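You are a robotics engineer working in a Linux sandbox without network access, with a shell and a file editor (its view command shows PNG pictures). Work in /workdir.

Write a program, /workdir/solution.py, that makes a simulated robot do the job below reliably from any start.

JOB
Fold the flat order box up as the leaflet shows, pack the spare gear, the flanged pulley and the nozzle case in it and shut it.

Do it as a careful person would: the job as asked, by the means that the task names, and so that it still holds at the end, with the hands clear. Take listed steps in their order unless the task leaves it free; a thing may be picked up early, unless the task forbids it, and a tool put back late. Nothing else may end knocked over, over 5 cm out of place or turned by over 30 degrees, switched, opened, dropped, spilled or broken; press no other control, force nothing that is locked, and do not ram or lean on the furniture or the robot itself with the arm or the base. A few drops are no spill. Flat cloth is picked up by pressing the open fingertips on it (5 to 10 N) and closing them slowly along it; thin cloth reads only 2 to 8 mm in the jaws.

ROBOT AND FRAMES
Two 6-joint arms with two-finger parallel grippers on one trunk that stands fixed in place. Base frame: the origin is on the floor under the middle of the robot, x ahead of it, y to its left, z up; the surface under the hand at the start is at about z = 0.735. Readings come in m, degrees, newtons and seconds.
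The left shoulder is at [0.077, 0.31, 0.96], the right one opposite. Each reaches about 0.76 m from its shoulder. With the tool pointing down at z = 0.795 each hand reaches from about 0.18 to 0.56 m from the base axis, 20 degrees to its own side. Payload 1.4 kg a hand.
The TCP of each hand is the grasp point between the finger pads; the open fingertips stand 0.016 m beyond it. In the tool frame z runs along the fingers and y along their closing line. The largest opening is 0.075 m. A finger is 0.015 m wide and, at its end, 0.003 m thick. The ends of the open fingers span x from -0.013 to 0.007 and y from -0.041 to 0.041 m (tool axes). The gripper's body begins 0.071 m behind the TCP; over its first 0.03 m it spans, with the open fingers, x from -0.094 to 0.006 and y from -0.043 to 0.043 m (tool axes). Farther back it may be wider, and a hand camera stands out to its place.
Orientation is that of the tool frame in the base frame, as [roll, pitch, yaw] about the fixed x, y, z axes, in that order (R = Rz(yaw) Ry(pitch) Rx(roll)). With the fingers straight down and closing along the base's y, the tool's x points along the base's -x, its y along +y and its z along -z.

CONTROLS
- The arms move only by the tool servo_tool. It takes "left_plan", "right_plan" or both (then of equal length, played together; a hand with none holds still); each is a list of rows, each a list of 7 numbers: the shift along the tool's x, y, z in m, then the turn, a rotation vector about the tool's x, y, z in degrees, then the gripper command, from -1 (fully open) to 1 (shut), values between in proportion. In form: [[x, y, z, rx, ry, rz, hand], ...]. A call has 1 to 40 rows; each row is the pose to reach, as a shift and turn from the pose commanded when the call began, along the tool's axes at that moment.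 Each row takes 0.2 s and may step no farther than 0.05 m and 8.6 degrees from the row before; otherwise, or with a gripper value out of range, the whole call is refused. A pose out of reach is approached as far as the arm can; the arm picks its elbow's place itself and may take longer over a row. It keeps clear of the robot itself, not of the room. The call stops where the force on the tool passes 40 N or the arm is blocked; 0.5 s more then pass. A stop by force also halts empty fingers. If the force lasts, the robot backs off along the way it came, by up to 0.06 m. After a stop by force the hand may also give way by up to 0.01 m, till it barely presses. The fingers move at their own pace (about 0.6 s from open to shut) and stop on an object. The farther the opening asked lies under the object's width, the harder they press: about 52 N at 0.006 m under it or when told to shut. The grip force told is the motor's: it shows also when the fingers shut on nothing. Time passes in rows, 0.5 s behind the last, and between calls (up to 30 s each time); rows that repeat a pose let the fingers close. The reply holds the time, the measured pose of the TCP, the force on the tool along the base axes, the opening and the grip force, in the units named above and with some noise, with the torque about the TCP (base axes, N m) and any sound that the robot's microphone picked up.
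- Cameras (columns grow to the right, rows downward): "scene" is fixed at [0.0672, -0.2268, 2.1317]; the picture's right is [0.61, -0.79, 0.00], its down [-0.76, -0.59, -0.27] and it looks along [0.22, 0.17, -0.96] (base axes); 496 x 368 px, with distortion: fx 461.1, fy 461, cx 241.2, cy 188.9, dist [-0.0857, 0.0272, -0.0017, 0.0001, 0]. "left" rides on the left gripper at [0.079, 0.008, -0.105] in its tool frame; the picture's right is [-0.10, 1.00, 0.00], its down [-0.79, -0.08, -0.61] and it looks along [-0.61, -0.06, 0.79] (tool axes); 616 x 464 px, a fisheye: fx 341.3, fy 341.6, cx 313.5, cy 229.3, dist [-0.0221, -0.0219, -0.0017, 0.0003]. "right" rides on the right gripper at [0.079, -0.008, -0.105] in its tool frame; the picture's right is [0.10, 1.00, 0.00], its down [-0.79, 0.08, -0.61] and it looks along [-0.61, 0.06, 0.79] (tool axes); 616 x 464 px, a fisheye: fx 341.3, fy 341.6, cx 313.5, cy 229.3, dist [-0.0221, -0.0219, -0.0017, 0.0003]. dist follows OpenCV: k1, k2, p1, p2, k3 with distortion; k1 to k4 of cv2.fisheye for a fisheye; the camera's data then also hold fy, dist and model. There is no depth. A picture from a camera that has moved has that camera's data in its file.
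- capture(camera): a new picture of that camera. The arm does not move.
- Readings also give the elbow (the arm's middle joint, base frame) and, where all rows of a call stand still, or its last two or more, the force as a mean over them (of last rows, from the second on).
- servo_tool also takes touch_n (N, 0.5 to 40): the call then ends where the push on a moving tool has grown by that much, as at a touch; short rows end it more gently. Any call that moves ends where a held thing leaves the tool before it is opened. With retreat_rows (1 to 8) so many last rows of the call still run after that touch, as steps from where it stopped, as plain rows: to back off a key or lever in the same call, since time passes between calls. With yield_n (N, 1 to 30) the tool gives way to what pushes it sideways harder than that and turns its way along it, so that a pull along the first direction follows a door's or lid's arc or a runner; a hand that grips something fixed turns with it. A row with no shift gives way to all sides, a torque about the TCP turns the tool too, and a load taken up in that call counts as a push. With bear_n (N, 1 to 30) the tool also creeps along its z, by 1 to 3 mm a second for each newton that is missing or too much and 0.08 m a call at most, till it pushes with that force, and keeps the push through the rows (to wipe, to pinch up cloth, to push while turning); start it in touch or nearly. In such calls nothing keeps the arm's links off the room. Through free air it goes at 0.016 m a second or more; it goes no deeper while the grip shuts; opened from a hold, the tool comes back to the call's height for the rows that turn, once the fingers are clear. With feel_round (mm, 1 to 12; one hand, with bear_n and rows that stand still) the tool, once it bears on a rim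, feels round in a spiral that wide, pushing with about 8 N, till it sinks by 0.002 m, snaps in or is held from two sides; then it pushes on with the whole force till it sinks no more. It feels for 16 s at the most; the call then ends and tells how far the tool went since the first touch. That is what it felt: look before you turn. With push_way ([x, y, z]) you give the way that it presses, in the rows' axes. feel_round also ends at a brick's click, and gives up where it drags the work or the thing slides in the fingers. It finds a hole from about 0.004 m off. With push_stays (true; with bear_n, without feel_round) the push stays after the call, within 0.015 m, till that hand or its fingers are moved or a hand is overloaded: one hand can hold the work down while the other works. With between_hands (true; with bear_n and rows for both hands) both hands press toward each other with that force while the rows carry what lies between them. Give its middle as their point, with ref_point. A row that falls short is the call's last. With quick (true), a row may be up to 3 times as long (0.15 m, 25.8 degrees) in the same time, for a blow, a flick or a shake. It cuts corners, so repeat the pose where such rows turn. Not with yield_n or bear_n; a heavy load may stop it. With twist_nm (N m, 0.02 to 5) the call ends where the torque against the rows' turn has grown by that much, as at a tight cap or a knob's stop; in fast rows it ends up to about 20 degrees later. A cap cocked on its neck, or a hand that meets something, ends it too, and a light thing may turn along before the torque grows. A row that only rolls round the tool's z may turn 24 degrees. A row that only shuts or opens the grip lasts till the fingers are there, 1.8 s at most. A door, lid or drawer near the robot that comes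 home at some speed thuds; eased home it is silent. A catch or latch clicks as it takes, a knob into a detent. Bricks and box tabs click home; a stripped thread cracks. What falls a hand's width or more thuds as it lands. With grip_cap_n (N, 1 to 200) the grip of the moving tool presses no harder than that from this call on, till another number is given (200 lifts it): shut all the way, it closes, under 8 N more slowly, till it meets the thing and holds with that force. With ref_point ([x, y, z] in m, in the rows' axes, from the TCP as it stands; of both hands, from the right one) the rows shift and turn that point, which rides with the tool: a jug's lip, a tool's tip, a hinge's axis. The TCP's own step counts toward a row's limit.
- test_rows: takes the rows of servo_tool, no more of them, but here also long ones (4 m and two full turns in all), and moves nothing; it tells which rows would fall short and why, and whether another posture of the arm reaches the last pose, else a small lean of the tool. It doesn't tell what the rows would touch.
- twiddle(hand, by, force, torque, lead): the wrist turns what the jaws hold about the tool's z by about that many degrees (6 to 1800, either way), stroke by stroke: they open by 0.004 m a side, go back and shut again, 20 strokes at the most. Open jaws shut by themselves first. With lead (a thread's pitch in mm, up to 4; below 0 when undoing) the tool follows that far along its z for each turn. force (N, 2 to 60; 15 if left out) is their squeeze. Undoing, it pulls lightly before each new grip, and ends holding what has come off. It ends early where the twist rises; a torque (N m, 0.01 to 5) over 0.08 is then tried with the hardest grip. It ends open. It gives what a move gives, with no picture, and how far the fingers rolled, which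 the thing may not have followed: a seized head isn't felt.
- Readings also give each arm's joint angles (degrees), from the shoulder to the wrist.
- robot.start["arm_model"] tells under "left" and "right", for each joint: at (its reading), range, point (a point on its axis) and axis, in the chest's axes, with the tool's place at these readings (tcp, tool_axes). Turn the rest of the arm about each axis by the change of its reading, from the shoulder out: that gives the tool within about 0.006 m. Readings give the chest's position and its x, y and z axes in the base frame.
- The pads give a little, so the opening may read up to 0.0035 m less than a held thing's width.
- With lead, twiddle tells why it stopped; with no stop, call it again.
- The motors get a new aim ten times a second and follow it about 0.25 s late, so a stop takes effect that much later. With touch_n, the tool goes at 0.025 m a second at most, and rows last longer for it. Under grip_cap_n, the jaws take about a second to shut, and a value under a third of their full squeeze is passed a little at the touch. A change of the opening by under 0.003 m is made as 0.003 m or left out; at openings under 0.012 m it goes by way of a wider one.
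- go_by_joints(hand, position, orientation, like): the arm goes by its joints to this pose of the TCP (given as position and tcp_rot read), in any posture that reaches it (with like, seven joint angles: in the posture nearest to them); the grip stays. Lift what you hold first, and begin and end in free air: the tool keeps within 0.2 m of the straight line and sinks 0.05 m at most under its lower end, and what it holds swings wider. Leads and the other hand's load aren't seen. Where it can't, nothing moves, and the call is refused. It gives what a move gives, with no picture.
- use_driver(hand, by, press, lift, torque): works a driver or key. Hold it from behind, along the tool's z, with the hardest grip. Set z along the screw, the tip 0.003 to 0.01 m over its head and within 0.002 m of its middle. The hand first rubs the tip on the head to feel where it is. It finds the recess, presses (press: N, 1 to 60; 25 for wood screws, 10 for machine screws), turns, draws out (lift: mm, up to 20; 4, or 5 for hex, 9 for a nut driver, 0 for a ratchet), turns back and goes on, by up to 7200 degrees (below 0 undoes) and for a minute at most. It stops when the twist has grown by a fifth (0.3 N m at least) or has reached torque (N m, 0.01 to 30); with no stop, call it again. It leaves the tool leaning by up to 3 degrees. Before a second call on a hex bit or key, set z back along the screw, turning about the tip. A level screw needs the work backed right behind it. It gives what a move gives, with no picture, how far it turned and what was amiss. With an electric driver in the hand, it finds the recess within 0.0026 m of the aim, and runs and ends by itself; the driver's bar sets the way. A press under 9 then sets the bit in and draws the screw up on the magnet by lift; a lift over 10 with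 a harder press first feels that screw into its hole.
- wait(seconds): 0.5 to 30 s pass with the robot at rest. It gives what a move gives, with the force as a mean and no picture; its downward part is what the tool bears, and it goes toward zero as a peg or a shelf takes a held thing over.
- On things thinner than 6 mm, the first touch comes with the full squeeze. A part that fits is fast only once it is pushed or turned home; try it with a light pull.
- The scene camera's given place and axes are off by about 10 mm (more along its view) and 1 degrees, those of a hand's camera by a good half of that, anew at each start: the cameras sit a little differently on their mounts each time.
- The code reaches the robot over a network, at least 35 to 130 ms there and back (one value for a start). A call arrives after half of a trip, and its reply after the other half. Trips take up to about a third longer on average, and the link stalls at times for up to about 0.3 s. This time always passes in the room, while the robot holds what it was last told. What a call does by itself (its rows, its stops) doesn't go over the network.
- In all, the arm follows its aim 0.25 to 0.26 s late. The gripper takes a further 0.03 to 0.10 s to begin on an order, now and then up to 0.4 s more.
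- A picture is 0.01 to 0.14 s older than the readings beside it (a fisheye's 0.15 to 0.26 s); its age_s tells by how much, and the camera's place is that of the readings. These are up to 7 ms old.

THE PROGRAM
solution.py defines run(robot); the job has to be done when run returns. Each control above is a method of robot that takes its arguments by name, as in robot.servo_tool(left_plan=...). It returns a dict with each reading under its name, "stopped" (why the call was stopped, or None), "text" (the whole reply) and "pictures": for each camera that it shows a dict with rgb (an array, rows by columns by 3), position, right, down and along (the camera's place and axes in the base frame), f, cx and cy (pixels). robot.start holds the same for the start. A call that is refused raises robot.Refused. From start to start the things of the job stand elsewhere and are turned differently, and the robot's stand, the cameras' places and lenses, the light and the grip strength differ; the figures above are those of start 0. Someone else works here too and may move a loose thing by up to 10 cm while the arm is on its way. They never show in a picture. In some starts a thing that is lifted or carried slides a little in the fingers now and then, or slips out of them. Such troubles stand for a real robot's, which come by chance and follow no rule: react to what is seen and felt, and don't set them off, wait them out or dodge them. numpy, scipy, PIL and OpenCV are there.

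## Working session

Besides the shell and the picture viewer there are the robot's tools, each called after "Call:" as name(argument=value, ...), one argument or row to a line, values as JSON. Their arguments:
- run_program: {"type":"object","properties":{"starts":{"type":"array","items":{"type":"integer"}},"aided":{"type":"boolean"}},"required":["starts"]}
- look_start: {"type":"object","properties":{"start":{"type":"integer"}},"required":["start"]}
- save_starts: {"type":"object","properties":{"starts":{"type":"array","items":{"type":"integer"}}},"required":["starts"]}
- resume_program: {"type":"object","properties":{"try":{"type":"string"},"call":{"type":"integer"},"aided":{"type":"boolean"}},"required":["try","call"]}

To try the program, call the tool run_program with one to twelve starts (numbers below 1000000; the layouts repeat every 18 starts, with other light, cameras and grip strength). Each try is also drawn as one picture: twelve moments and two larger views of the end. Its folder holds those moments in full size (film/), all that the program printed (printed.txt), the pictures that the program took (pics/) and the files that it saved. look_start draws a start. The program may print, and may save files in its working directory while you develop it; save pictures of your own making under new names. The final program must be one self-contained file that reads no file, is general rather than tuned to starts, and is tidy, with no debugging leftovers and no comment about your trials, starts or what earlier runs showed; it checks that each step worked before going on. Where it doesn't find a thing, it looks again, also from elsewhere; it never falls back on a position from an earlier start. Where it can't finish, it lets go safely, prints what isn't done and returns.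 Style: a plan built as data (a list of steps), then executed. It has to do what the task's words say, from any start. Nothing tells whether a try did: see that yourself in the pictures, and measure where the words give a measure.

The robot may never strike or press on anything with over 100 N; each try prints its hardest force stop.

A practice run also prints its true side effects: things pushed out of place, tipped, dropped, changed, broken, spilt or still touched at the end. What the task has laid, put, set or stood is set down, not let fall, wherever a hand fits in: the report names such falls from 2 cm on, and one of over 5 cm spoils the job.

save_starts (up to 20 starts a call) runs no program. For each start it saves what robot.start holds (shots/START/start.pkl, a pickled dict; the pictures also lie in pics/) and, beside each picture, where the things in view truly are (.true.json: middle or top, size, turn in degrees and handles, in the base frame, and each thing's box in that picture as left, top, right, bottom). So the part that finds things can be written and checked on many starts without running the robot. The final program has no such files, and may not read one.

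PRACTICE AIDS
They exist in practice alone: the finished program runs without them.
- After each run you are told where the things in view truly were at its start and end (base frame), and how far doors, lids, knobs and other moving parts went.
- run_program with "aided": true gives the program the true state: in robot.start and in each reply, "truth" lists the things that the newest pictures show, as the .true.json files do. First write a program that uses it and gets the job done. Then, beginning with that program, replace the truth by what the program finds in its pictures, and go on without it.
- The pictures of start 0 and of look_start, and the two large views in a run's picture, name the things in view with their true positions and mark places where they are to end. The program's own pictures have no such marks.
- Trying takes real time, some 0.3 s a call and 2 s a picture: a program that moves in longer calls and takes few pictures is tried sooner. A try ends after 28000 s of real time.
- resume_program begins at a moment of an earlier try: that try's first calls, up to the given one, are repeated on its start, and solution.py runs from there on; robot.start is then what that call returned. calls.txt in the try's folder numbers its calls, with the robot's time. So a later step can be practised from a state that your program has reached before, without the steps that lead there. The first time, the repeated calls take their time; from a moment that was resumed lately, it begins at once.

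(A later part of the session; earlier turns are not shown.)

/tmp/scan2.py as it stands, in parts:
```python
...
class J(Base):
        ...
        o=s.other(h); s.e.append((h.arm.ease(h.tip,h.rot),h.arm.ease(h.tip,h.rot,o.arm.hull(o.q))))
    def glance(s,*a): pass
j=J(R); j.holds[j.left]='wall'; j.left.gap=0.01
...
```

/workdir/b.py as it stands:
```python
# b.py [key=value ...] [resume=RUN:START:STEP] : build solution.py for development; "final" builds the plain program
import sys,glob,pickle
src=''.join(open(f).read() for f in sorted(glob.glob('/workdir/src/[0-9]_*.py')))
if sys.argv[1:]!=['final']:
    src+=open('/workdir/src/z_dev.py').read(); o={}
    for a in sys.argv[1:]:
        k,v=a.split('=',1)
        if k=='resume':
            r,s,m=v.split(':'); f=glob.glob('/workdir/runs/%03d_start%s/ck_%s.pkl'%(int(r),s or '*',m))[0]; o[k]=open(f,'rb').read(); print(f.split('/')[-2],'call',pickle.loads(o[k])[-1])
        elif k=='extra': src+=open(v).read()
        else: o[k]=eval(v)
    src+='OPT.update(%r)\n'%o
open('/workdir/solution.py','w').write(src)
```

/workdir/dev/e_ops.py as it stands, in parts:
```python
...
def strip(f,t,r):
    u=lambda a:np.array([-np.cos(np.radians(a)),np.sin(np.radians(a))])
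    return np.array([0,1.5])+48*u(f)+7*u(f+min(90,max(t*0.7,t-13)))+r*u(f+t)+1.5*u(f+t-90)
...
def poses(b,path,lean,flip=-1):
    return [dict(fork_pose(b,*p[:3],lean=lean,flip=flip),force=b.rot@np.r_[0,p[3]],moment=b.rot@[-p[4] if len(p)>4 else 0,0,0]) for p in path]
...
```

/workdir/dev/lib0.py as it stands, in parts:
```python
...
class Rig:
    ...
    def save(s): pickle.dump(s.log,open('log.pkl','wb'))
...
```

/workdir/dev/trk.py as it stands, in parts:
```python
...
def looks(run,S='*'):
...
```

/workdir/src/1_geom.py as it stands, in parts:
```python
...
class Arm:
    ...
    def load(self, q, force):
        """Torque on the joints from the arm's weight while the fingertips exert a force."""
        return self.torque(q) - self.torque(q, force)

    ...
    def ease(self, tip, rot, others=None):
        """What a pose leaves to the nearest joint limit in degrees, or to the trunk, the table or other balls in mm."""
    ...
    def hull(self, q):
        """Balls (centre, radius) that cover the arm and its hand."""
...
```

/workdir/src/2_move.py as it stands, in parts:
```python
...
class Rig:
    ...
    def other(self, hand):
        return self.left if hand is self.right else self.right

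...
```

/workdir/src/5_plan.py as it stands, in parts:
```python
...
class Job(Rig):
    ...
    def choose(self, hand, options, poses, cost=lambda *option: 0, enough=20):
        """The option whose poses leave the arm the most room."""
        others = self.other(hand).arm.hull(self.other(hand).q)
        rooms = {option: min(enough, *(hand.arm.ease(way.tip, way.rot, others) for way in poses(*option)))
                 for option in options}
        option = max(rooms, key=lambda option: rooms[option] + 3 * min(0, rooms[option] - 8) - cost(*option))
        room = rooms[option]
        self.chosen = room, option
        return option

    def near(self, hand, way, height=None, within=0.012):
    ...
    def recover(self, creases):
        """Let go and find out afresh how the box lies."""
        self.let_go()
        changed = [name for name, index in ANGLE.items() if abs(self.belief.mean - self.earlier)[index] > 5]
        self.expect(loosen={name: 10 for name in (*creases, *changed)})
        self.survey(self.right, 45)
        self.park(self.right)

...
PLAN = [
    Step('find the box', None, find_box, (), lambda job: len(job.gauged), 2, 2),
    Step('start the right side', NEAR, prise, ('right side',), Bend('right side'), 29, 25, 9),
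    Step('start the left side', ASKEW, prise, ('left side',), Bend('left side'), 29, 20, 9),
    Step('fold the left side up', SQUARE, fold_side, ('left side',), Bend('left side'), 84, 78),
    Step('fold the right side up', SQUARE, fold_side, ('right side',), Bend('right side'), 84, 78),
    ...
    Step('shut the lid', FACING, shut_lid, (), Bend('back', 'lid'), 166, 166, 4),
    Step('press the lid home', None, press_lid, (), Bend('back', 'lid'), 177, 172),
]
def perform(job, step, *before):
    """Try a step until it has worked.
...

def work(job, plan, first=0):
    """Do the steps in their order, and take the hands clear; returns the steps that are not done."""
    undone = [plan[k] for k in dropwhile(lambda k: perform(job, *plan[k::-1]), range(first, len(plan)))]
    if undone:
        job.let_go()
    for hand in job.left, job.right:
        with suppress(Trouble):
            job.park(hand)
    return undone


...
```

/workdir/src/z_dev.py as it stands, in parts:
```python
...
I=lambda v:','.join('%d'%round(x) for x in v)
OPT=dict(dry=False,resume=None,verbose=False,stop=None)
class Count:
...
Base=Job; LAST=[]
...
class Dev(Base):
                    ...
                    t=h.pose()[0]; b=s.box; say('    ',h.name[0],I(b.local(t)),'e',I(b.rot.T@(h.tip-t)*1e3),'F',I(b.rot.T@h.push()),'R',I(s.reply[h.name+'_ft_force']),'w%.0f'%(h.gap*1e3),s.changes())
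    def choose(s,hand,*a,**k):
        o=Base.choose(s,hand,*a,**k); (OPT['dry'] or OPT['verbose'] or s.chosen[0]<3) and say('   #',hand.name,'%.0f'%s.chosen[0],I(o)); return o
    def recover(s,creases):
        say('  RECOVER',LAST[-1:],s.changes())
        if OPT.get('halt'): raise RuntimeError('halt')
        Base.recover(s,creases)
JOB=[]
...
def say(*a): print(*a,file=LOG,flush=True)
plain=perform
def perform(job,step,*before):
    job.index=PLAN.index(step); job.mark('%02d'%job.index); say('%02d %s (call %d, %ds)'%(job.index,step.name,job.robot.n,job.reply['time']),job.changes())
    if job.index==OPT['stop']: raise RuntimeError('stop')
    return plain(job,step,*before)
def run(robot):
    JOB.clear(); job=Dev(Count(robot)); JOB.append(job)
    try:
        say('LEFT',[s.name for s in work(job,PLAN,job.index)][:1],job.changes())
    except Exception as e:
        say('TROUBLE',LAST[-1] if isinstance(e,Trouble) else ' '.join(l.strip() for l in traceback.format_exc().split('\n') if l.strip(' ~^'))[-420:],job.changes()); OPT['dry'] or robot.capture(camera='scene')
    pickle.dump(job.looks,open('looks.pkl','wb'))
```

Call:
run_program(
  starts=[30,33,35],
  aided=true,
)

```text
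start 30: the program ran to its end; ended at 190 s after 82 calls; force stops 0; side effects: none; picture: runs/102_start30/film.png
truly, at the start (base frame, m): flat order box middle [0.458, -0.189, 0.736], turned -150.0 degrees; spare gear middle [0.406, 0.13, 0.754], turned -88.0 degrees; flat order box inside top [0.459, -0.191, 0.738], turned -150.0 degrees; flanged pulley middle [0.489, 0.132, 0.754], turned -88.0 degrees; nozzle case middle [0.572, 0.135, 0.754], turned -84.0 degrees; flat order box right front ear middle [0.307, -0.158, 0.736], turned to -0.0 degrees (shut 90.0, open 0.0); flat order box right side middle [0.358, -0.247, 0.736], turned to 0.0 degrees (shut 90.0, open 0.0); flat order box front wall middle [0.408, -0.102, 0.736], turned to -0.0 degrees (shut 90.0, open 0.0); flat order box wall top middle [0.394, -0.078, 0.736], turned to -0.0 degrees (shut 90.0, open 0.0); flat order box inner wall middle [0.381, -0.055, 0.736], turned to 0.0 degrees (shut 90.0, open 0.0); order board middle [0.484, 0.132, 0.74], turned -88.0 degrees; flat order box right back ear middle [0.409, -0.334, 0.736], turned to 0.0 degrees (shut 90.0, open 0.0); flat order box left front ear middle [0.507, -0.043, 0.736], turned to -0.0 degrees (shut 90.0, open 0.0); flat order box back wall middle [0.509, -0.276, 0.736], turned to -0.0 degrees (shut 90.0, open 0.0); flat order box left side middle [0.559, -0.131, 0.736], turned to 0.0 degrees (shut 90.0, open 0.0); flat order box right lid wing middle [0.467, -0.414, 0.736], turned to 0.0 degrees (shut 90.0, open 0.0)
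truly, at the end (base frame, m): flat order box middle [0.436, -0.184, 0.737], turned 143.0 degrees; spare gear middle [0.406, 0.13, 0.754], turned -88.0 degrees; flat order box inside top [0.435, -0.185, 0.738], turned 143.0 degrees; flanged pulley middle [0.489, 0.132, 0.754], turned -88.0 degrees; nozzle case middle [0.572, 0.135, 0.754], turned -84.0 degrees; flat order box left back ear middle [0.464, -0.331, 0.749], turned to 0.3 degrees (shut 90.0, open 0.0); flat order box left side middle [0.525, -0.252, 0.749], turned to 31.4 degrees (shut 90.0, open 0.0); flat order box left lid wing middle [0.399, -0.406, 0.737], turned to 0.0 degrees (shut 90.0, open 0.0); flat order box back wall middle [0.375, -0.264, 0.737], turned to -0.0 degrees (shut 90.0, open 0.0); flat order box left front ear middle [0.587, -0.17, 0.749], turned to 0.3 degrees (shut 90.0, open 0.0); flat order box lid middle [0.317, -0.34, 0.737], turned to -0.0 degrees (shut 90.0, open 0.0); flat order box front wall middle [0.497, -0.103, 0.737], turned to 0.3 degrees (shut 90.0, open 0.0); flat order box wall top middle [0.514, -0.082, 0.737], turned to -0.0 degrees (shut 90.0, open 0.0); flat order box right back ear middle [0.287, -0.196, 0.75], turned to 0.0 degrees (shut 90.0, open 0.0); flat order box right side middle [0.347, -0.116, 0.75], turned to 33.7 degrees (shut 90.0, open 0.0); flat order box lid flap middle [0.262, -0.412, 0.736], turned to 0.0 degrees (shut 90.0, open 0.0)
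truly, parts that move: flat order box right front ear turns from 90 (shut) to 0 (open) degrees: -0 at the start, -0 to -0 on the way, 0 at the end; flat order box right side turns from 90 (shut) to 0 (open) degrees: 0 at the start, 0 to 73 on the way, 33.7 at the end; flat order box front wall turns from 90 (shut) to 0 (open) degrees: -0 at the start, -0 to 0.4 on the way, 0.3 at the end; flat order box wall top turns from 90 (shut) to 0 (open) degrees: -0 at the start, -0 to -0 on the way, -0 at the end; flat order box inner wall turns from 90 (shut) to 0 (open) degrees: 0 at the start, 0 to 0 on the way, -0 at the end; flat order box right back ear turns from 90 (shut) to 0 (open) degrees: 0 at the start, 0 to 0 on the way, 0 at the end; flat order box left front ear turns from 90 (shut) to 0 (open) degrees: -0 at the start, -0 to 0.4 on the way, 0.3 at the end; flat order box back wall turns from 90 (shut) to 0 (open) degrees: -0 at the start, -0 to 0.2 on the way, -0 at the end

start 33: the program ran to its end; ended at 212 s after 90 calls; force stops 0; side effects: none; picture: runs/102_start33/film.png
truly, at the start (base frame, m): flat order box middle [0.471, -0.177, 0.736], turned 166.0 degrees; spare gear middle [0.408, 0.197, 0.754], turned -119.0 degrees; flat order box inside top [0.47, -0.179, 0.738], turned 166.0 degrees; flanged pulley middle [0.48, 0.157, 0.754], turned -119.0 degrees; nozzle case middle [0.553, 0.116, 0.754], turned -115.0 degrees; flat order box right side middle [0.359, -0.149, 0.736], turned to 0.0 degrees (shut 90.0, open 0.0); flat order box right back ear middle [0.334, -0.246, 0.736], turned to 0.0 degrees (shut 90.0, open 0.0); flat order box right front ear middle [0.384, -0.05, 0.736], turned to -0.0 degrees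 (shut 90.0, open 0.0); flat order box back wall middle [0.446, -0.275, 0.736], turned to -0.0 degrees (shut 90.0, open 0.0); flat order box front wall middle [0.496, -0.08, 0.736], turned to -0.0 degrees (shut 90.0, open 0.0); flat order box right lid wing middle [0.319, -0.344, 0.736], turned to 0.0 degrees (shut 90.0, open 0.0); flat order box wall top middle [0.503, -0.053, 0.736], turned to -0.0 degrees (shut 90.0, open 0.0); flat order box inner wall middle [0.509, -0.027, 0.736], turned to 0.0 degrees (shut 90.0, open 0.0); flat order box lid middle [0.422, -0.368, 0.736], turned to 0.0 degrees (shut 90.0, open 0.0); flat order box left side middle [0.583, -0.206, 0.736], turned to 0.0 degrees (shut 90.0, open 0.0); flat order box left back ear middle [0.558, -0.303, 0.736], turned to 0.0 degrees (shut 90.0, open 0.0)
truly, at the end (base frame, m): flat order box middle [0.44, -0.184, 0.736], turned 141.0 degrees; spare gear middle [0.408, 0.197, 0.754], turned -119.0 degrees; flat order box inside top [0.439, -0.185, 0.738], turned 141.0 degrees; flanged pulley middle [0.48, 0.157, 0.754], turned -119.0 degrees; nozzle case middle [0.553, 0.116, 0.754], turned -115.0 degrees; flat order box left back ear middle [0.464, -0.332, 0.75], turned to 0.2 degrees (shut 90.0, open 0.0); flat order box left side middle [0.527, -0.254, 0.75], turned to 33.6 degrees (shut 90.0, open 0.0); flat order box left lid wing middle [0.397, -0.405, 0.737], turned to 0.1 degrees (shut 90.0, open 0.0); flat order box back wall middle [0.377, -0.262, 0.736], turned to 0.0 degrees (shut 90.0, open 0.0); flat order box left front ear middle [0.591, -0.174, 0.75], turned to 0.4 degrees (shut 90.0, open 0.0); flat order box lid middle [0.317, -0.337, 0.737], turned to -0.0 degrees (shut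 90.0, open 0.0); flat order box front wall middle [0.503, -0.105, 0.737], turned to 0.2 degrees (shut 90.0, open 0.0); flat order box wall top middle [0.52, -0.084, 0.737], turned to -0.0 degrees (shut 90.0, open 0.0); order board middle [0.476, 0.159, 0.74], turned -119.0 degrees; flat order box right back ear middle [0.29, -0.192, 0.748], turned to 0.2 degrees (shut 90.0, open 0.0); flat order box right side middle [0.352, -0.113, 0.748], turned to 29.6 degrees (shut 90.0, open 0.0)
truly, parts that move: flat order box right side turns from 90 (shut) to 0 (open) degrees: 0 at the start, 0 to 65.8 on the way, 29.6 at the end; flat order box right back ear turns from 90 (shut) to 0 (open) degrees: 0 at the start, 0 to 0.3 on the way, 0.2 at the end; flat order box right front ear turns from 90 (shut) to 0 (open) degrees: -0 at the start, -0.1 to -0 on the way, -0.1 at the end; flat order box back wall turns from 90 (shut) to 0 (open) degrees: -0 at the start, -0 to 0.4 on the way, 0 at the end; flat order box front wall turns from 90 (shut) to 0 (open) degrees: -0 at the start, -0 to 0.3 on the way, 0.2 at the end; flat order box right lid wing turns from 90 (shut) to 0 (open) degrees: 0 at the start, 0 to 0 on the way, 0 at the end; flat order box wall top turns from 90 (shut) to 0 (open) degrees: -0 at the start, -0 to -0 on the way, -0 at the end; flat order box inner wall turns from 90 (shut) to 0 (open) degrees: 0 at the start, 0 to 0 on the way, -0 at the end

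start 35: the program ran to its end; ended at 257 s after 104 calls; force stops 0; side effects: none; picture: runs/102_start35/film.png
truly, at the start (base frame, m): flat order box middle [0.455, -0.176, 0.736], turned 153.0 degrees; spare gear middle [0.396, 0.193, 0.754], turned -107.0 degrees; flat order box inside top [0.454, -0.178, 0.738], turned 153.0 degrees; flanged pulley middle [0.476, 0.169, 0.754], turned -107.0 degrees; nozzle case middle [0.555, 0.145, 0.754], turned -103.0 degrees; flat order box right back ear middle [0.307, -0.214, 0.736], turned to 0.0 degrees (shut 90.0, open 0.0); flat order box right side middle [0.352, -0.125, 0.736], turned to 0.0 degrees (shut 90.0, open 0.0); flat order box right lid wing middle [0.272, -0.308, 0.736], turned to 0.0 degrees (shut 90.0, open 0.0); flat order box back wall middle [0.41, -0.267, 0.736], turned to -0.0 degrees (shut 90.0, open 0.0); flat order box right front ear middle [0.398, -0.033, 0.736], turned to -0.0 degrees (shut 90.0, open 0.0); flat order box lid middle [0.367, -0.352, 0.736], turned to 0.0 degrees (shut 90.0, open 0.0); flat order box front wall middle [0.5, -0.086, 0.736], turned to -0.0 degrees (shut 90.0, open 0.0); flat order box wall top middle [0.512, -0.062, 0.736], turned to -0.0 degrees (shut 90.0, open 0.0); flat order box inner wall middle [0.524, -0.038, 0.736], turned to 0.0 degrees (shut 90.0, open 0.0); flat order box left back ear middle [0.514, -0.318, 0.736], turned to 0.0 degrees (shut 90.0, open 0.0); flat order box left side middle [0.559, -0.228, 0.736], turned to 0.0 degrees (shut 90.0, open 0.0)
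truly, at the end (base frame, m): flat order box middle [0.457, -0.186, 0.736], turned 142.0 degrees; spare gear middle [0.396, 0.193, 0.754], turned -107.0 degrees; flat order box inside top [0.456, -0.188, 0.738], turned 142.0 degrees; flanged pulley middle [0.476, 0.169, 0.754], turned -107.0 degrees; nozzle case middle [0.555, 0.145, 0.754], turned -103.0 degrees; flat order box left back ear middle [0.483, -0.334, 0.75], turned to 0.2 degrees (shut 90.0, open 0.0); flat order box left side middle [0.545, -0.255, 0.75], turned to 33.9 degrees (shut 90.0, open 0.0); flat order box left lid wing middle [0.418, -0.408, 0.737], turned to 0.1 degrees (shut 90.0, open 0.0); flat order box back wall middle [0.395, -0.266, 0.737], turned to 0.0 degrees (shut 90.0, open 0.0); flat order box left front ear middle [0.608, -0.174, 0.75], turned to 0.3 degrees (shut 90.0, open 0.0); flat order box lid middle [0.336, -0.341, 0.737], turned to -0.0 degrees (shut 90.0, open 0.0); flat order box front wall middle [0.519, -0.107, 0.737], turned to 0.0 degrees (shut 90.0, open 0.0); leaflet middle [0.755, -0.185, 0.868], turned -90.0 degrees; flat order box wall top middle [0.536, -0.085, 0.737], turned to -0.0 degrees (shut 90.0, open 0.0); order board middle [0.471, 0.17, 0.74], turned -107.0 degrees; flat order box right back ear middle [0.307, -0.197, 0.749], turned to 0.6 degrees (shut 90.0, open 0.0)
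truly, parts that move: flat order box right back ear turns from 90 (shut) to 0 (open) degrees: 0 at the start, 0 to 0.6 on the way, 0.6 at the end; flat order box right side turns from 90 (shut) to 0 (open) degrees: 0 at the start, 0 to 69.1 on the way, 31.8 at the end; flat order box right lid wing turns from 90 (shut) to 0 (open) degrees: 0 at the start, 0 to 0 on the way, 0 at the end; flat order box back wall turns from 90 (shut) to 0 (open) degrees: -0 at the start, -0 to 0.2 on the way, 0 at the end; flat order box right front ear turns from 90 (shut) to 0 (open) degrees: -0 at the start, -0 to -0 on the way, 0 at the end; flat order box lid turns from 90 (shut) to 0 (open) degrees: 0 at the start, -0.1 to 0 on the way, -0 at the end; flat order box front wall turns from 90 (shut) to 0 (open) degrees: -0 at the start, -0 to 0.4 on the way, 0 at the end; flat order box wall top turns from 90 (shut) to 0 (open) degrees: -0 at the start, -0 to -0 on the way, -0 at the end
```

```bash
cd /workdir; python3 lg.py 102 | cut -c1-250; grep -h "w6[5-9] \|w7[0-4] " runs/102*/log.txt | grep -o "R [-0-9,]*" | awk -F'[ ,]' '{n=sqrt($2*$2+$3*$3+$4*$4); if(n>12) printf "%d ",n}'
```

```text
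30: [] [1] rs18, rs35, [2] rs33, ls15, ls31, [3] <TROUBLE )][:1],job.changes()) File "solution.py", line 2082, in work undone = [plan[k] for k in dropwhile(lambda k: perform(job, *plan[k::-1]), range(>
33: [] [1] rs14, rs30, [2] rs30, ls5, ls19, ls33, [3] <TROUBLE )][:1],job.changes()) File "solution.py", line 2082, in work undone = [plan[k] for k in dropwhile(lambda k: perform(job, *plan[k::-1]), range(>
35: [] [1] rs2, rs18, rs33, [2] rs32, ls4, ls19, ls33, [3] <TROUBLE )][:1],job.changes()) File "solution.py", line 2082, in work undone = [plan[k] for k in dropwhile(lambda k: perform(job, *plan[k::-1]), range(>
20 22 26 24 19 19 25 25 24 25 23 20 20 19 19 18 19 20 19 19 21 19 20 19 18 18 18 17 16 17 
```

```bash
cd /workdir; ls runs/099_start31/film runs/099_start31/pics | tail -20 | tr '\n' ' '; python3 - <<'E'
from PIL import Image
import glob
ims=[Image.open(sorted(glob.glob('/workdir/runs/099_start%d/pics/*.png'%s))[-1]) for s in (31,32)]
W=Image.new('RGB',(1232,464)); [W.paste(im,(616*i,0)) for i,im in enumerate(ims)]; W.save('/workdir/m0.png')
E
```

```text
416_left.json 416_left.png 423_left.json 423_left.png 425_left.json 425_left.png 428_right.json 428_right.png 435_right.json 435_right.png 438_left.json 438_left.png 441_right.json 441_right.png 446_left.json 446_left.png 456_left.json 456_left.png 468_left.json 468_left.png 
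```

View /workdir/m0.png

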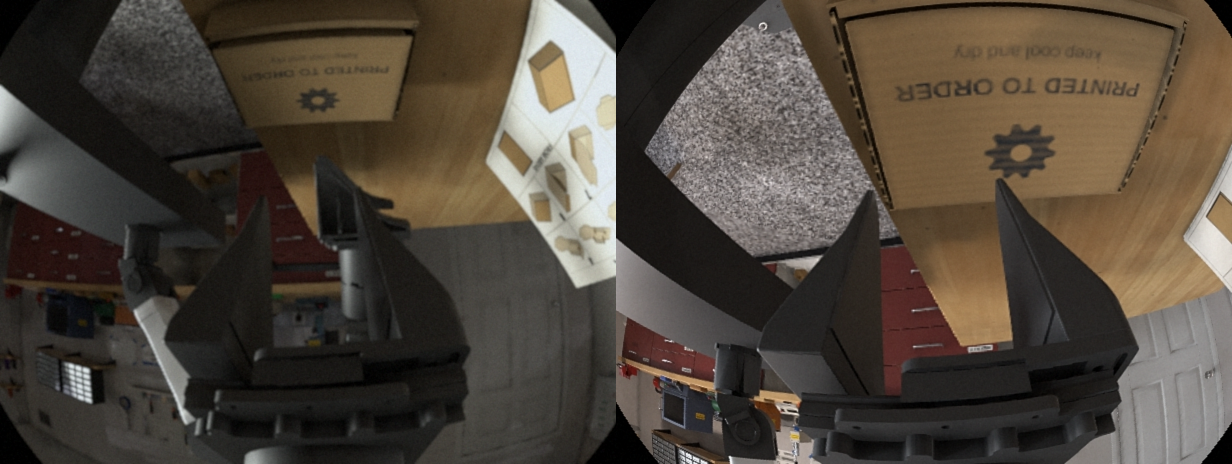

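```bash
cd /workdir; sed -i "s/Bend('back', 'lid'), 177, 172)/Bend('back', 'lid'), 180, 173)/" src/5_plan.py; python3 - <<'E'
import pickle,glob,numpy as np,re
for f in sorted(glob.glob('/workdir/runs/09[0-9]_start*/looks.pkl')):
    L=pickle.load(open(f,'rb')); 
    if not L or L[0]['step']>0: continue
    out=[]; last={}
    for l in L:
        for k in ('spare gear','flanged pulley','nozzle case','order board','leaflet','flat order box'):
            if k in l['T']:
                c=np.array(l['T'][k]['centre'])
                if k in last and np.linalg.norm(c-last[k])>0.008 and not(k=='flat order box' and l['step']>0): out.append('%s@%d:%d'%(k[-4:],l['step'],np.linalg.norm(c-last[k])*1e3))
                last[k]=c
    print(f.split('/')[-2],L[-1]['step'],*out)
E
grep -h "RECOVER" runs/09[3-9]*/log.txt | cut -c1-60 | sort | uniq -c | sort -rn | head -20
```

```text
095_start24 25 gear@20:267 gear@20:71 lley@21:257 lley@21:74 case@22:283 case@22:73
095_start25 16
095_start26 25 gear@20:240 gear@20:74 lley@21:245 lley@21:76 case@22:263 case@22:74
095_start27 9
095_start28 25 gear@20:279 gear@20:74 lley@21:277 lley@21:75 case@22:296 case@22:72
095_start29 16
099_start30 18
099_start31 24 gear@20:266 gear@20:75 lley@21:237 lley@21:75 case@22:240 case@22:72
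099_start32 25 gear@20:328 gear@20:75 lley@21:286 lley@21:76 case@22:270 case@22:73
099_start33 24 gear@20:319 gear@20:78 lley@21:253 lley@21:72 case@22:234 case@22:73
099_start34 25 gear@20:294 gear@20:74 lley@21:270 lley@21:76 case@22:270 case@22:74
099_start35 24 gear@20:303 gear@20:73 lley@21:267 lley@21:74 case@22:235 case@22:75
     23   RECOVER ['a move fell short'] 
      6   RECOVER ['the box does not look as expected'] 
      5   RECOVER ['a move was stopped: stopped in row 1 (right hand
      1   RECOVER ['the left hand cannot reach [0.575, 0.206, 0.783]
      1   RECOVER ['the box does not look as expected'] t20
      1   RECOVER ['a move was stopped: stopped in row 5 (right hand
      1   RECOVER ['a move was stopped: stopped in row 10 (left hand
      1   RECOVER ['a move fell short'] l=30 fl=-5 rw=76 
      1   RECOVER ['a move fell short'] b=32 l=34 rw=79 
      1   RECOVER ['a move fell short'] @449,-122,134 b=25 l=31 rbe=
```

```bash
cd /workdir; python3 - <<'E'
p='src/5_plan.py'; s=open(p).read()
s=s.replace("""        option = max(rooms, key=lambda option: rooms[option] + 3 * min(0, rooms[option] - 8) - cost(*option))
        room = rooms[option]
        self.chosen = room, option
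        return option
""","""        return max(rooms, key=lambda option: rooms[option] + 3 * min(0, rooms[option] - 8) - cost(*option))
""")
s=s.replace("def work(job, plan, first=0):","def work(job, plan):").replace("range(first, len(plan))","range(len(plan))")
open(p,'w').write(s)
p='src/z_dev.py'; s=open(p).read()
old=s[s.index("    def choose(s,hand"):s.index("    def recover(s,creases)")]
new='''    def choose(s,hand,options,poses,*a,**k):
        o=Base.choose(s,hand,options,poses,*a,**k); x=s.other(hand); room=min(hand.arm.ease(w.tip,w.rot,x.arm.hull(x.q)) for w in poses(*o))
        (OPT['dry'] or OPT['verbose'] or room<3) and say('   #',hand.name,'%.0f'%room,I(o)); return o
'''
s=s.replace(old,new)
s=s.replace("def perform(job,step,*before):\n","def perform(job,step,*before):\n    if PLAN.index(step)<job.first: return True\n    job.first=0\n")
s=s.replace("job=Dev(Count(robot)); JOB.append(job)","job=Dev(Count(robot)); job.first=job.index; JOB.append(job)").replace("work(job,PLAN,job.index)","work(job,PLAN)")
s=s.replace("job.index=PLAN.index(step);","job.index=[x is step for x in PLAN].index(True);").replace("if PLAN.index(step)<job.first","if [x is step for x in PLAN].index(True)<job.first")
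s=s.replace("' '.join(l.strip() for l in traceback.format_exc().split('\\n') if l.strip(' ~^'))[-420:]","str(e) if isinstance(e,RuntimeError) else ' '.join(l.strip() for l in traceback.format_exc().split('\\n') if l.strip(' ~^'))[-420:]")
open(p,'w').write(s)
E
sed -i 's/o=Base.choose/o=Base.choose/' src/z_dev.py; sed -i "s/^    def glance(s,\*a): pass/    def glance(s,*a): pass\n    chosen=None/" /tmp/scan2.py; python3 b.py verbose=0; python3 dry.py 23 | cut -c1-150 | tail -13; awk 'length>120{print FILENAME": "FNR": "length}' src/[1-5]*.py
```

```text
14 raise the back wall and the # right 15 50,-45,1 ** call 176 apart 23
15 stand the back wall up  ** travel r {'f+1/flap': 2, 'f-1/flap': 2}
16 fold the right wing in  # right 20 8,-1 ** travel r {'f-1/flap': 7}
17 set the right wing 
18 fold the left wing in  # right 18 0,1 ** travel r {'f+1/flap': 7}
19 set the left wing 
20 fold the flap  # right 22 -25,-55,1
21 pack the spare gear  # left 25 40,15,180
22 pack the flanged pulley  # left 12 48,30,180
23 pack the nozzle case  # left 24 111,15,180
24 stand the back wall up agai
25 shut the lid 
26 press the lid home  LEFT []
src/3_see.py: 208: 124
src/3_see.py: 270: 122
src/3_see.py: 298: 123
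src/3_see.py: 317: 123
src/3_see.py: 390: 121
src/3_see.py: 437: 121
src/3_see.py: 438: 122
src/3_see.py: 450: 123
src/4_steps.py: 110: 121
src/5_plan.py: 25: 122
src/5_plan.py: 128: 121
src/5_plan.py: 165: 123
```

Call:
run_program(
  starts=[30,34,36,37,38,39],
  aided=true,
)

```text
start 30: the program ran to its end; ended at 1168 s after 476 calls; force stops 0; side effects: none; picture: runs/103_start30/film.png
truly, at the start (base frame, m): flat order box middle [0.458, -0.189, 0.736], turned -150.0 degrees; spare gear middle [0.406, 0.13, 0.754], turned -88.0 degrees; flat order box inside top [0.459, -0.191, 0.738], turned -150.0 degrees; flanged pulley middle [0.489, 0.132, 0.754], turned -88.0 degrees; nozzle case middle [0.572, 0.135, 0.754], turned -84.0 degrees; flat order box right front ear middle [0.307, -0.158, 0.736], turned to -0.0 degrees (shut 90.0, open 0.0); flat order box right side middle [0.358, -0.247, 0.736], turned to 0.0 degrees (shut 90.0, open 0.0); flat order box front wall middle [0.408, -0.102, 0.736], turned to -0.0 degrees (shut 90.0, open 0.0); flat order box wall top middle [0.394, -0.078, 0.736], turned to -0.0 degrees (shut 90.0, open 0.0); flat order box inner wall middle [0.381, -0.055, 0.736], turned to 0.0 degrees (shut 90.0, open 0.0); order board middle [0.484, 0.132, 0.74], turned -88.0 degrees; flat order box right back ear middle [0.409, -0.334, 0.736], turned to 0.0 degrees (shut 90.0, open 0.0); flat order box left front ear middle [0.507, -0.043, 0.736], turned to -0.0 degrees (shut 90.0, open 0.0); flat order box back wall middle [0.509, -0.276, 0.736], turned to -0.0 degrees (shut 90.0, open 0.0); flat order box left side middle [0.559, -0.131, 0.736], turned to 0.0 degrees (shut 90.0, open 0.0); flat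 order box right lid wing middle [0.467, -0.414, 0.736], turned to 0.0 degrees (shut 90.0, open 0.0)
truly, at the end (base frame, m): flat order box middle [0.385, -0.091, 0.736], turned 174.0 degrees; flat order box inside top [0.385, -0.093, 0.738], turned 174.0 degrees; order board middle [0.484, 0.132, 0.74], turned -88.0 degrees; flat order box wall top middle [0.393, -0.018, 0.785], turned to 89.3 degrees (shut 90.0, open 0.0); flat order box front wall middle [0.393, -0.015, 0.761], turned to 89.4 degrees (shut 90.0, open 0.0); flat order box right back ear middle [0.313, -0.157, 0.761], turned to 89.4 degrees (shut 90.0, open 0.0); flat order box inner wall middle [0.392, -0.022, 0.761], turned to 89.8 degrees (shut 90.0, open 0.0); flat order box back wall middle [0.377, -0.168, 0.761], turned to 87.4 degrees (shut 90.0, open 0.0); flat order box lid flap middle [0.392, -0.026, 0.762], turned to 86.0 degrees (shut 90.0, open 0.0); flat order box right side middle [0.294, -0.081, 0.761], turned to 89.5 degrees (shut 90.0, open 0.0); flat order box right lid wing middle [0.299, -0.086, 0.765], turned to 93.5 degrees (shut 90.0, open 0.0); flat order box lid middle [0.384, -0.098, 0.783], turned to 93.7 degrees (shut 90.0, open 0.0); flat order box left lid wing middle [0.471, -0.105, 0.765], turned to 89.5 degrees (shut 90.0, open 0.0); flat order box left side middle [0.476, -0.101, 0.761], turned to 89.4 degrees (shut 90.0, open 0.0)
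truly, parts that move: flat order box right front ear turns from 90 (shut) to 0 (open) degrees: -0 at the start, -46.5 to 156.8 on the way, 89.6 at the end; flat order box right side turns from 90 (shut) to 0 (open) degrees: 0 at the start, 0 to 154.2 on the way, 89.5 at the end; flat order box front wall turns from 90 (shut) to 0 (open) degrees: -0 at the start, -10.2 to 90.5 on the way, 89.4 at the end; flat order box wall top turns from 90 (shut) to 0 (open) degrees: -0 at the start, -0.2 to 98.5 on the way, 89.3 at the end; flat order box inner wall turns from 90 (shut) to 0 (open) degrees: 0 at the start, -1.1 to 110.1 on the way, 89.8 at the end; flat order box right back ear turns from 90 (shut) to 0 (open) degrees: 0 at the start, -46.9 to 159.3 on the way, 89.4 at the end; flat order box left front ear turns from 90 (shut) to 0 (open) degrees: -0 at the start, -27.6 to 152 on the way, 89.6 at the end; flat order box back wall turns from 90 (shut) to 0 (open) degrees: -0 at the start, -0.5 to 90.5 on the way, 87.4 at the end

start 34: the program ran to its end; ended at 1162 s after 483 calls; force stops 0; side effects: none; picture: runs/103_start34/film.png
truly, at the start (base frame, m): flat order box middle [0.483, -0.194, 0.736], turned 169.0 degrees; spare gear middle [0.419, 0.178, 0.754], turned -96.0 degrees; flat order box inside top [0.482, -0.196, 0.738], turned 169.0 degrees; flanged pulley middle [0.501, 0.168, 0.754], turned -96.0 degrees; nozzle case middle [0.584, 0.159, 0.754], turned -92.0 degrees; flat order box right side middle [0.369, -0.173, 0.736], turned to 0.0 degrees (shut 90.0, open 0.0); flat order box right front ear middle [0.388, -0.072, 0.736], turned to -0.0 degrees (shut 90.0, open 0.0); flat order box right back ear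 middle [0.351, -0.271, 0.736], turned to 0.0 degrees (shut 90.0, open 0.0); flat order box front wall middle [0.501, -0.095, 0.736], turned to -0.0 degrees (shut 90.0, open 0.0); flat order box wall top middle [0.506, -0.068, 0.736], turned to -0.0 degrees (shut 90.0, open 0.0); flat order box inner wall middle [0.511, -0.041, 0.736], turned to 0.0 degrees (shut 90.0, open 0.0); flat order box right lid wing middle [0.343, -0.37, 0.736], turned to 0.0 degrees (shut 90.0, open 0.0); flat order box back wall middle [0.464, -0.293, 0.736], turned to -0.0 degrees (shut 90.0, open 0.0); order board middle [0.496, 0.169, 0.74], turned -96.0 degrees; flat order box lid middle [0.447, -0.387, 0.736], turned to 0.0 degrees (shut 90.0, open 0.0)
truly, at the end (base frame, m): flat order box middle [0.402, -0.095, 0.736], turned 174.0 degrees; spare gear middle [0.419, 0.178, 0.754], turned -96.0 degrees; flat order box inside top [0.402, -0.097, 0.738], turned 174.0 degrees; flanged pulley middle [0.501, 0.169, 0.754], turned -96.0 degrees; nozzle case middle [0.584, 0.159, 0.754], turned -92.0 degrees; flat order box lid flap middle [0.383, -0.295, 0.889], turned to -67.8 degrees (shut 90.0, open 0.0); flat order box right lid wing middle [0.283, -0.235, 0.829], turned to 0.0 degrees (shut 90.0, open 0.0); flat order box lid middle [0.388, -0.244, 0.826], turned to 30.3 degrees (shut 90.0, open 0.0); order board middle [0.496, 0.169, 0.74], turned -96.0 degrees; flat order box left lid wing middle [0.493, -0.255, 0.829], turned to 0.1 degrees (shut 90.0, open 0.0); flat order box right front ear middle [0.347, -0.016, 0.761], turned to 89.6 degrees (shut 90.0, open 0.0); flat order box wall top middle [0.41, -0.022, 0.785], turned to 87.6 degrees (shut 90.0, open 0.0); flat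 order box right back ear middle [0.33, -0.164, 0.761], turned to 83.9 degrees (shut 90.0, open 0.0); flat order box front wall middle [0.41, -0.019, 0.761], turned to 89.4 degrees (shut 90.0, open 0.0); flat order box back wall middle [0.393, -0.192, 0.75], turned to 32.8 degrees (shut 90.0, open 0.0); flat order box inner wall middle [0.409, -0.026, 0.761], turned to 91.5 degrees (shut 90.0, open 0.0)
truly, parts that move: flat order box right side turns from 90 (shut) to 0 (open) degrees: 0 at the start, 0 to 153.4 on the way, 89.2 at the end; flat order box right front ear turns from 90 (shut) to 0 (open) degrees: -0 at the start, -43.5 to 156.5 on the way, 89.6 at the end; flat order box right back ear turns from 90 (shut) to 0 (open) degrees: 0 at the start, -43.9 to 159.4 on the way, 83.9 at the end; flat order box front wall turns from 90 (shut) to 0 (open) degrees: -0 at the start, -7.2 to 91 on the way, 89.4 at the end; flat order box wall top turns from 90 (shut) to 0 (open) degrees: -0 at the start, -0.2 to 98.5 on the way, 87.6 at the end; flat order box inner wall turns from 90 (shut) to 0 (open) degrees: 0 at the start, 0 to 111 on the way, 91.5 at the end; flat order box right lid wing turns from 90 (shut) to 0 (open) degrees: 0 at the start, 0 to 0 on the way, 0 at the end; flat order box back wall turns from 90 (shut) to 0 (open) degrees: -0 at the start, -0.4 to 82.8 on the way, 32.8 at the end

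start 36: the program ran to its end; ended at 1102 s after 473 calls; force stops 0; side effects: none; picture: runs/103_start36/film.png
truly, at the start (base frame, m): flat order box middle [0.456, -0.183, 0.736], turned 148.0 degrees; spare gear middle [0.43, 0.135, 0.754], turned -77.0 degrees; flat order box inside top [0.455, -0.185, 0.738], turned 148.0 degrees; flanged pulley middle [0.511, 0.154, 0.754], turned -77.0 degrees; nozzle case middle [0.591, 0.173, 0.754], turned -73.0 degrees; flat order box right side middle [0.358, -0.121, 0.736], turned to 0.0 degrees (shut 90.0, open 0.0); flat order box right back ear middle [0.304, -0.206, 0.736], turned to 0.0 degrees (shut 90.0, open 0.0); flat order box right front ear middle [0.413, -0.035, 0.736], turned to -0.0 degrees (shut 90.0, open 0.0); flat order box back wall middle [0.402, -0.269, 0.736], turned to -0.0 degrees (shut 90.0, open 0.0); flat order box right lid wing middle [0.26, -0.295, 0.736], turned to 0.0 degrees (shut 90.0, open 0.0); flat order box front wall middle [0.51, -0.098, 0.736], turned to -0.0 degrees (shut 90.0, open 0.0); flat order box wall top middle [0.524, -0.075, 0.736], turned to -0.0 degrees (shut 90.0, open 0.0); flat order box lid middle [0.35, -0.349, 0.736], turned to -0.0 degrees (shut 90.0, open 0.0); flat order box inner wall middle [0.539, -0.053, 0.736], turned to 0.0 degrees (shut 90.0, open 0.0); flat order box left side middle [0.553, -0.246, 0.736], turned to 0.0 degrees (shut 90.0, open 0.0); flat order box left back ear middle [0.499, -0.33, 0.736], turned to 0.0 degrees (shut 90.0, open 0.0)
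truly, at the end (base frame, m): flat order box inside top [0.397, -0.09, 0.738], turned 174.0 degrees; order board middle [0.506, 0.152, 0.74], turned -77.0 degrees; flat order box wall top middle [0.405, -0.015, 0.785], turned to 88.9 degrees (shut 90.0, open 0.0); flat order box front wall middle [0.405, -0.012, 0.761], turned to 89.4 degrees (shut 90.0, open 0.0); flat order box inner wall middle [0.405, -0.019, 0.761], turned to 90.2 degrees (shut 90.0, open 0.0); flat order box lid flap middle [0.404, -0.024, 0.762], turned to 86.0 degrees (shut 90.0, open 0.0); flat order box right back ear middle [0.325, -0.155, 0.761], turned to 89.5 degrees (shut 90.0, open 0.0); flat order box back wall middle [0.389, -0.166, 0.761], turned to 87.5 degrees (shut 90.0, open 0.0); flat order box right side middle [0.306, -0.079, 0.761], turned to 89.4 degrees (shut 90.0, open 0.0); flat order box right lid wing middle [0.311, -0.084, 0.765], turned to 92.7 degrees (shut 90.0, open 0.0); flat order box lid middle [0.396, -0.095, 0.783], turned to 93.6 degrees (shut 90.0, open 0.0); flat order box left side middle [0.488, -0.098, 0.761], turned to 89.4 degrees (shut 90.0, open 0.0); flat order box left lid wing middle [0.484, -0.102, 0.765], turned to 88.9 degrees (shut 90.0, open 0.0)
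truly, parts that move: flat order box right side turns from 90 (shut) to 0 (open) degrees: 0 at the start, 0 to 153.2 on the way, 89.4 at the end; flat order box right back ear turns from 90 (shut) to 0 (open) degrees: 0 at the start, -43.3 to 159.6 on the way, 89.5 at the end; flat order box right front ear turns from 90 (shut) to 0 (open) degrees: -0 at the start, -42.9 to 156.1 on the way, 89.6 at the end; flat order box back wall turns from 90 (shut) to 0 (open) degrees: -0 at the start, -0.8 to 89.4 on the way, 87.5 at the end; flat order box right lid wing turns from 90 (shut) to 0 (open) degrees: 0 at the start, 0 to 172 on the way, 92.7 at the end; flat order box front wall turns from 90 (shut) to 0 (open) degrees: -0 at the start, -3.2 to 91 on the way, 89.4 at the end; flat order box wall top turns from 90 (shut) to 0 (open) degrees: -0 at the start, -0.2 to 98.6 on the way, 88.9 at the end; flat order box lid turns from 90 (shut) to 0 (open) degrees: -0 at the start, -0.4 to 93.6 on the way, 93.6 at the end

start 37: the program ran to its end; ended at 1143 s after 494 calls; force stops 0; side effects: none; picture: runs/103_start37/film.png
truly, at the start (base frame, m): flat order box middle [0.484, -0.169, 0.736], turned 158.0 degrees; spare gear middle [0.429, 0.148, 0.754], turned -92.0 degrees; flat order box inside top [0.484, -0.171, 0.738], turned 158.0 degrees; flanged pulley middle [0.512, 0.145, 0.754], turned -92.0 degrees; nozzle case middle [0.595, 0.142, 0.754], turned -88.0 degrees; flat order box right back ear middle [0.34, -0.219, 0.736], turned to 0.0 degrees (shut 90.0, open 0.0); flat order box right side middle [0.377, -0.126, 0.736], turned to 0.0 degrees (shut 90.0, open 0.0); flat order box right lid wing middle [0.312, -0.315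, 0.736], turned to 0.0 degrees (shut 90.0, open 0.0); flat order box right front ear middle [0.416, -0.031, 0.736], turned to -0.0 degrees (shut 90.0, open 0.0); flat order box back wall middle [0.447, -0.263, 0.736], turned to -0.0 degrees (shut 90.0, open 0.0); flat order box lid middle [0.411, -0.351, 0.736], turned to 0.0 degrees (shut 90.0, open 0.0); flat order box front wall middle [0.522, -0.076, 0.736], turned to -0.0 degrees (shut 90.0, open 0.0); flat order box wall top middle [0.532, -0.05, 0.736], turned to -0.0 degrees (shut 90.0, open 0.0); flat order box inner wall middle [0.542, -0.025, 0.736], turned to 0.0 degrees (shut 90.0, open 0.0); flat order box lid flap middle [0.377, -0.436, 0.736], turned to 0.0 degrees (shut 90.0, open 0.0); flat order box left back ear middle [0.554, -0.305, 0.736], turned to 0.0 degrees (shut 90.0, open 0.0)
truly, at the end (base frame, m): flat order box middle [0.372, -0.122, 0.736], turned 177.0 degrees; spare gear middle [0.331, -0.145, 0.746], turned -142.0 degrees; flat order box inside top [0.372, -0.123, 0.738], turned 177.0 degrees; flanged pulley middle [0.417, -0.145, 0.746], turned -145.0 degrees; nozzle case middle [0.377, -0.098, 0.746], turned 178.0 degrees; flat order box lid flap middle [0.365, -0.294, 0.903], turned to 59.6 degrees (shut 90.0, open 0.0); flat order box right lid wing middle [0.261, -0.27, 0.825], turned to -2.3 degrees (shut 90.0, open 0.0); flat order box lid middle [0.366, -0.273, 0.823], turned to 36.1 degrees (shut 90.0, open 0.0); flat order box left lid wing middle [0.454, -0.262, 0.834], turned to 88.1 degrees (shut 90.0, open 0.0); order board middle [0.507, 0.145, 0.74], turned -92.0 degrees; flat order box right back ear middle [0.304, -0.195, 0.761], turned to 82.7 degrees (shut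 90.0, open 0.0); flat order box back wall middle [0.368, -0.22, 0.748], turned to 27.5 degrees (shut 90.0, open 0.0); flat order box left back ear middle [0.434, -0.201, 0.761], turned to 83.9 degrees (shut 90.0, open 0.0); flat order box wall top middle [0.376, -0.048, 0.785], turned to 89.5 degrees (shut 90.0, open 0.0); flat order box right front ear middle [0.313, -0.046, 0.761], turned to 89.6 degrees (shut 90.0, open 0.0); flat order box front wall middle [0.376, -0.045, 0.761], turned to 89.4 degrees (shut 90.0, open 0.0)
truly, parts that move: flat order box right back ear turns from 90 (shut) to 0 (open) degrees: 0 at the start, -41.6 to 158.8 on the way, 82.7 at the end; flat order box right side turns from 90 (shut) to 0 (open) degrees: 0 at the start, 0 to 152.7 on the way, 89.2 at the end; flat order box right lid wing turns from 90 (shut) to 0 (open) degrees: 0 at the start, -15.2 to 0.1 on the way, -2.3 at the end; flat order box right front ear turns from 90 (shut) to 0 (open) degrees: -0 at the start, -41.2 to 157.2 on the way, 89.6 at the end; flat order box back wall turns from 90 (shut) to 0 (open) degrees: -0 at the start, -0.3 to 90.5 on the way, 27.5 at the end; flat order box lid turns from 90 (shut) to 0 (open) degrees: 0 at the start, -0.4 to 91.5 on the way, 36.1 at the end; flat order box front wall turns from 90 (shut) to 0 (open) degrees: -0 at the start, -7.8 to 90.5 on the way, 89.4 at the end; flat order box wall top turns from 90 (shut) to 0 (open) degrees: -0 at the start, -0.2 to 98.5 on the way, 89.5 at the end

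start 38: the program ran to its end; ended at 1207 s after 502 calls; force stops 0; side effects: none; picture: runs/103_start38/film.png
truly, at the start (base frame, m): flat order box middle [0.485, -0.198, 0.736], turned -174.0 degrees; spare gear middle [0.408, 0.135, 0.754], turned -101.0 degrees; flat order box inside top [0.485, -0.2, 0.738], turned -174.0 degrees; flanged pulley middle [0.489, 0.119, 0.754], turned -101.0 degrees; nozzle case middle [0.571, 0.104, 0.754], turned -97.0 degrees; flat order box right side middle [0.37, -0.21, 0.736], turned to 0.0 degrees (shut 90.0, open 0.0); flat order box right front ear middle [0.359, -0.108, 0.736], turned to -0.0 degrees (shut 90.0, open 0.0); flat order box right back ear middle [0.381, -0.31, 0.736], turned to 0.0 degrees (shut 90.0, open 0.0); flat order box front wall middle [0.474, -0.098, 0.736], turned to -0.0 degrees (shut 90.0, open 0.0); flat order box back wall middle [0.496, -0.298, 0.736], turned to -0.0 degrees (shut 90.0, open 0.0); flat order box wall top middle [0.471, -0.071, 0.736], turned to -0.0 degrees (shut 90.0, open 0.0); flat order box right lid wing middle [0.401, -0.407, 0.736], turned to 0.0 degrees (shut 90.0, open 0.0); flat order box inner wall middle [0.468, -0.044, 0.736], turned to 0.0 degrees (shut 90.0, open 0.0); flat order box lid middle [0.506, -0.393, 0.736], turned to 0.0 degrees (shut 90.0, open 0.0); flat order box left side middle [0.6, -0.186, 0.736], turned to 0.0 degrees (shut 90.0, open 0.0); flat order box left front ear middle [0.589, -0.084, 0.736], turned to -0.0 degrees (shut 90.0, open 0.0)
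truly, at the end (base frame, m): flat order box inside top [0.401, -0.088, 0.738], turned 176.0 degrees; order board middle [0.496, 0.151, 0.74], turned -101.0 degrees; flat order box wall top middle [0.407, -0.013, 0.785], turned to 89.0 degrees (shut 90.0, open 0.0); flat order box front wall middle [0.407, -0.009, 0.761], turned to 89.4 degrees (shut 90.0, open 0.0); flat order box inner wall middle [0.406, -0.017, 0.761], turned to 90.1 degrees (shut 90.0, open 0.0); flat order box lid flap middle [0.406, -0.021, 0.759], turned to 84.8 degrees (shut 90.0, open 0.0); flat order box right back ear middle [0.331, -0.154, 0.761], turned to 89.5 degrees (shut 90.0, open 0.0); flat order box back wall middle [0.395, -0.163, 0.761], turned to 87.6 degrees (shut 90.0, open 0.0); flat order box right side middle [0.309, -0.079, 0.761], turned to 89.7 degrees (shut 90.0, open 0.0); flat order box right lid wing middle [0.313, -0.084, 0.763], turned to 88.8 degrees (shut 90.0, open 0.0); flat order box lid middle [0.4, -0.093, 0.781], turned to 94.9 degrees (shut 90.0, open 0.0); flat order box left side middle [0.492, -0.093, 0.761], turned to 89.7 degrees (shut 90.0, open 0.0); flat order box left lid wing middle [0.485, -0.097, 0.763], turned to 96.3 degrees (shut 90.0, open 0.0)
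truly, parts that move: flat order box right side turns from 90 (shut) to 0 (open) degrees: 0 at the start, 0 to 148.5 on the way, 89.7 at the end; flat order box right front ear turns from 90 (shut) to 0 (open) degrees: -0 at the start, -26.2 to 157.1 on the way, 89.6 at the end; flat order box right back ear turns from 90 (shut) to 0 (open) degrees: 0 at the start, -26.4 to 158.5 on the way, 89.5 at the end; flat order box front wall turns from 90 (shut) to 0 (open) degrees: -0 at the start, -8.6 to 91.4 on the way, 89.4 at the end; flat order box back wall turns from 90 (shut) to 0 (open) degrees: -0 at the start, -0.6 to 89.2 on the way, 87.6 at the end; flat order box wall top turns from 90 (shut) to 0 (open) degrees: -0 at the start, -0.2 to 99 on the way, 89 at the end; flat order box right lid wing turns from 90 (shut) to 0 (open) degrees: 0 at the start, 0 to 172 on the way, 88.8 at the end; flat order box inner wall turns from 90 (shut) to 0 (open) degrees: 0 at the start, -0.2 to 110.7 on the way, 90.1 at the end

start 39: the program ran to its end; ended at 1145 s after 488 calls; force stops 0; side effects: none; picture: runs/103_start39/film.png
truly, at the start (base frame, m): flat order box middle [0.489, -0.182, 0.736], turned 177.0 degrees; spare gear middle [0.403, 0.12, 0.754], turned -78.0 degrees; flat order box inside top [0.489, -0.184, 0.738], turned 177.0 degrees; flanged pulley middle [0.484, 0.138, 0.754], turned -78.0 degrees; nozzle case middle [0.565, 0.156, 0.754], turned -74.0 degrees; flat order box right side middle [0.373, -0.176, 0.736], turned to 0.0 degrees (shut 90.0, open 0.0); flat order box right front ear middle [0.379, -0.074, 0.736], turned to -0.0 degrees (shut 90.0, open 0.0); flat order box right back ear middle [0.368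, -0.276, 0.736], turned to 0.0 degrees (shut 90.0, open 0.0); flat order box front wall middle [0.494, -0.082, 0.736], turned to -0.0 degrees (shut 90.0, open 0.0); flat order box wall top middle [0.496, -0.054, 0.736], turned to -0.0 degrees (shut 90.0, open 0.0); flat order box inner wall middle [0.497, -0.028, 0.736], turned to 0.0 degrees (shut 90.0, open 0.0); flat order box back wall middle [0.483, -0.283, 0.736], turned to -0.0 degrees (shut 90.0, open 0.0); flat order box right lid wing middle [0.373, -0.376, 0.736], turned to 0.0 degrees (shut 90.0, open 0.0); flat order box left side middle [0.604, -0.189, 0.736], turned to 0.0 degrees (shut 90.0, open 0.0); flat order box left front ear middle [0.61, -0.087, 0.736], turned to -0.0 degrees (shut 90.0, open 0.0); flat order box lid middle [0.478, -0.378, 0.736], turned to 0.0 degrees (shut 90.0, open 0.0)
truly, at the end (base frame, m): flat order box inside top [0.404, -0.086, 0.738], turned 176.0 degrees; order board middle [0.479, 0.137, 0.74], turned -78.0 degrees; flat order box wall top middle [0.409, -0.011, 0.785], turned to 89.3 degrees (shut 90.0, open 0.0); flat order box front wall middle [0.41, -0.008, 0.761], turned to 89.4 degrees (shut 90.0, open 0.0); flat order box right back ear middle [0.334, -0.153, 0.761], turned to 89.4 degrees (shut 90.0, open 0.0); flat order box inner wall middle [0.409, -0.015, 0.761], turned to 89.8 degrees (shut 90.0, open 0.0); flat order box lid flap middle [0.409, -0.02, 0.762], turned to 85.9 degrees (shut 90.0, open 0.0); flat order box back wall middle [0.398, -0.162, 0.761], turned to 87.5 degrees (shut 90.0, open 0.0); flat order box right side middle [0.312, -0.078, 0.761], turned to 89.4 degrees (shut 90.0, open 0.0); flat order box right lid wing middle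 [0.318, -0.083, 0.765], turned to 93.1 degrees (shut 90.0, open 0.0); flat order box lid middle [0.403, -0.092, 0.783], turned to 93.7 degrees (shut 90.0, open 0.0); flat order box left lid wing middle [0.49, -0.096, 0.765], turned to 91.2 degrees (shut 90.0, open 0.0); flat order box left side middle [0.495, -0.092, 0.761], turned to 89.4 degrees (shut 90.0, open 0.0)
truly, parts that move: flat order box right side turns from 90 (shut) to 0 (open) degrees: 0 at the start, 0 to 149.4 on the way, 89.4 at the end; flat order box right front ear turns from 90 (shut) to 0 (open) degrees: -0 at the start, -28.3 to 157 on the way, 89.6 at the end; flat order box right back ear turns from 90 (shut) to 0 (open) degrees: 0 at the start, -28.5 to 159.2 on the way, 89.4 at the end; flat order box front wall turns from 90 (shut) to 0 (open) degrees: -0 at the start, -8.4 to 91.4 on the way, 89.4 at the end; flat order box wall top turns from 90 (shut) to 0 (open) degrees: -0 at the start, -0.2 to 99 on the way, 89.3 at the end; flat order box inner wall turns from 90 (shut) to 0 (open) degrees: 0 at the start, -0.7 to 111.3 on the way, 89.8 at the end; flat order box back wall turns from 90 (shut) to 0 (open) degrees: -0 at the start, -0.8 to 90.5 on the way, 87.5 at the end; flat order box right lid wing turns from 90 (shut) to 0 (open) degrees: 0 at the start, 0 to 172 on the way, 93.1 at the end
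```

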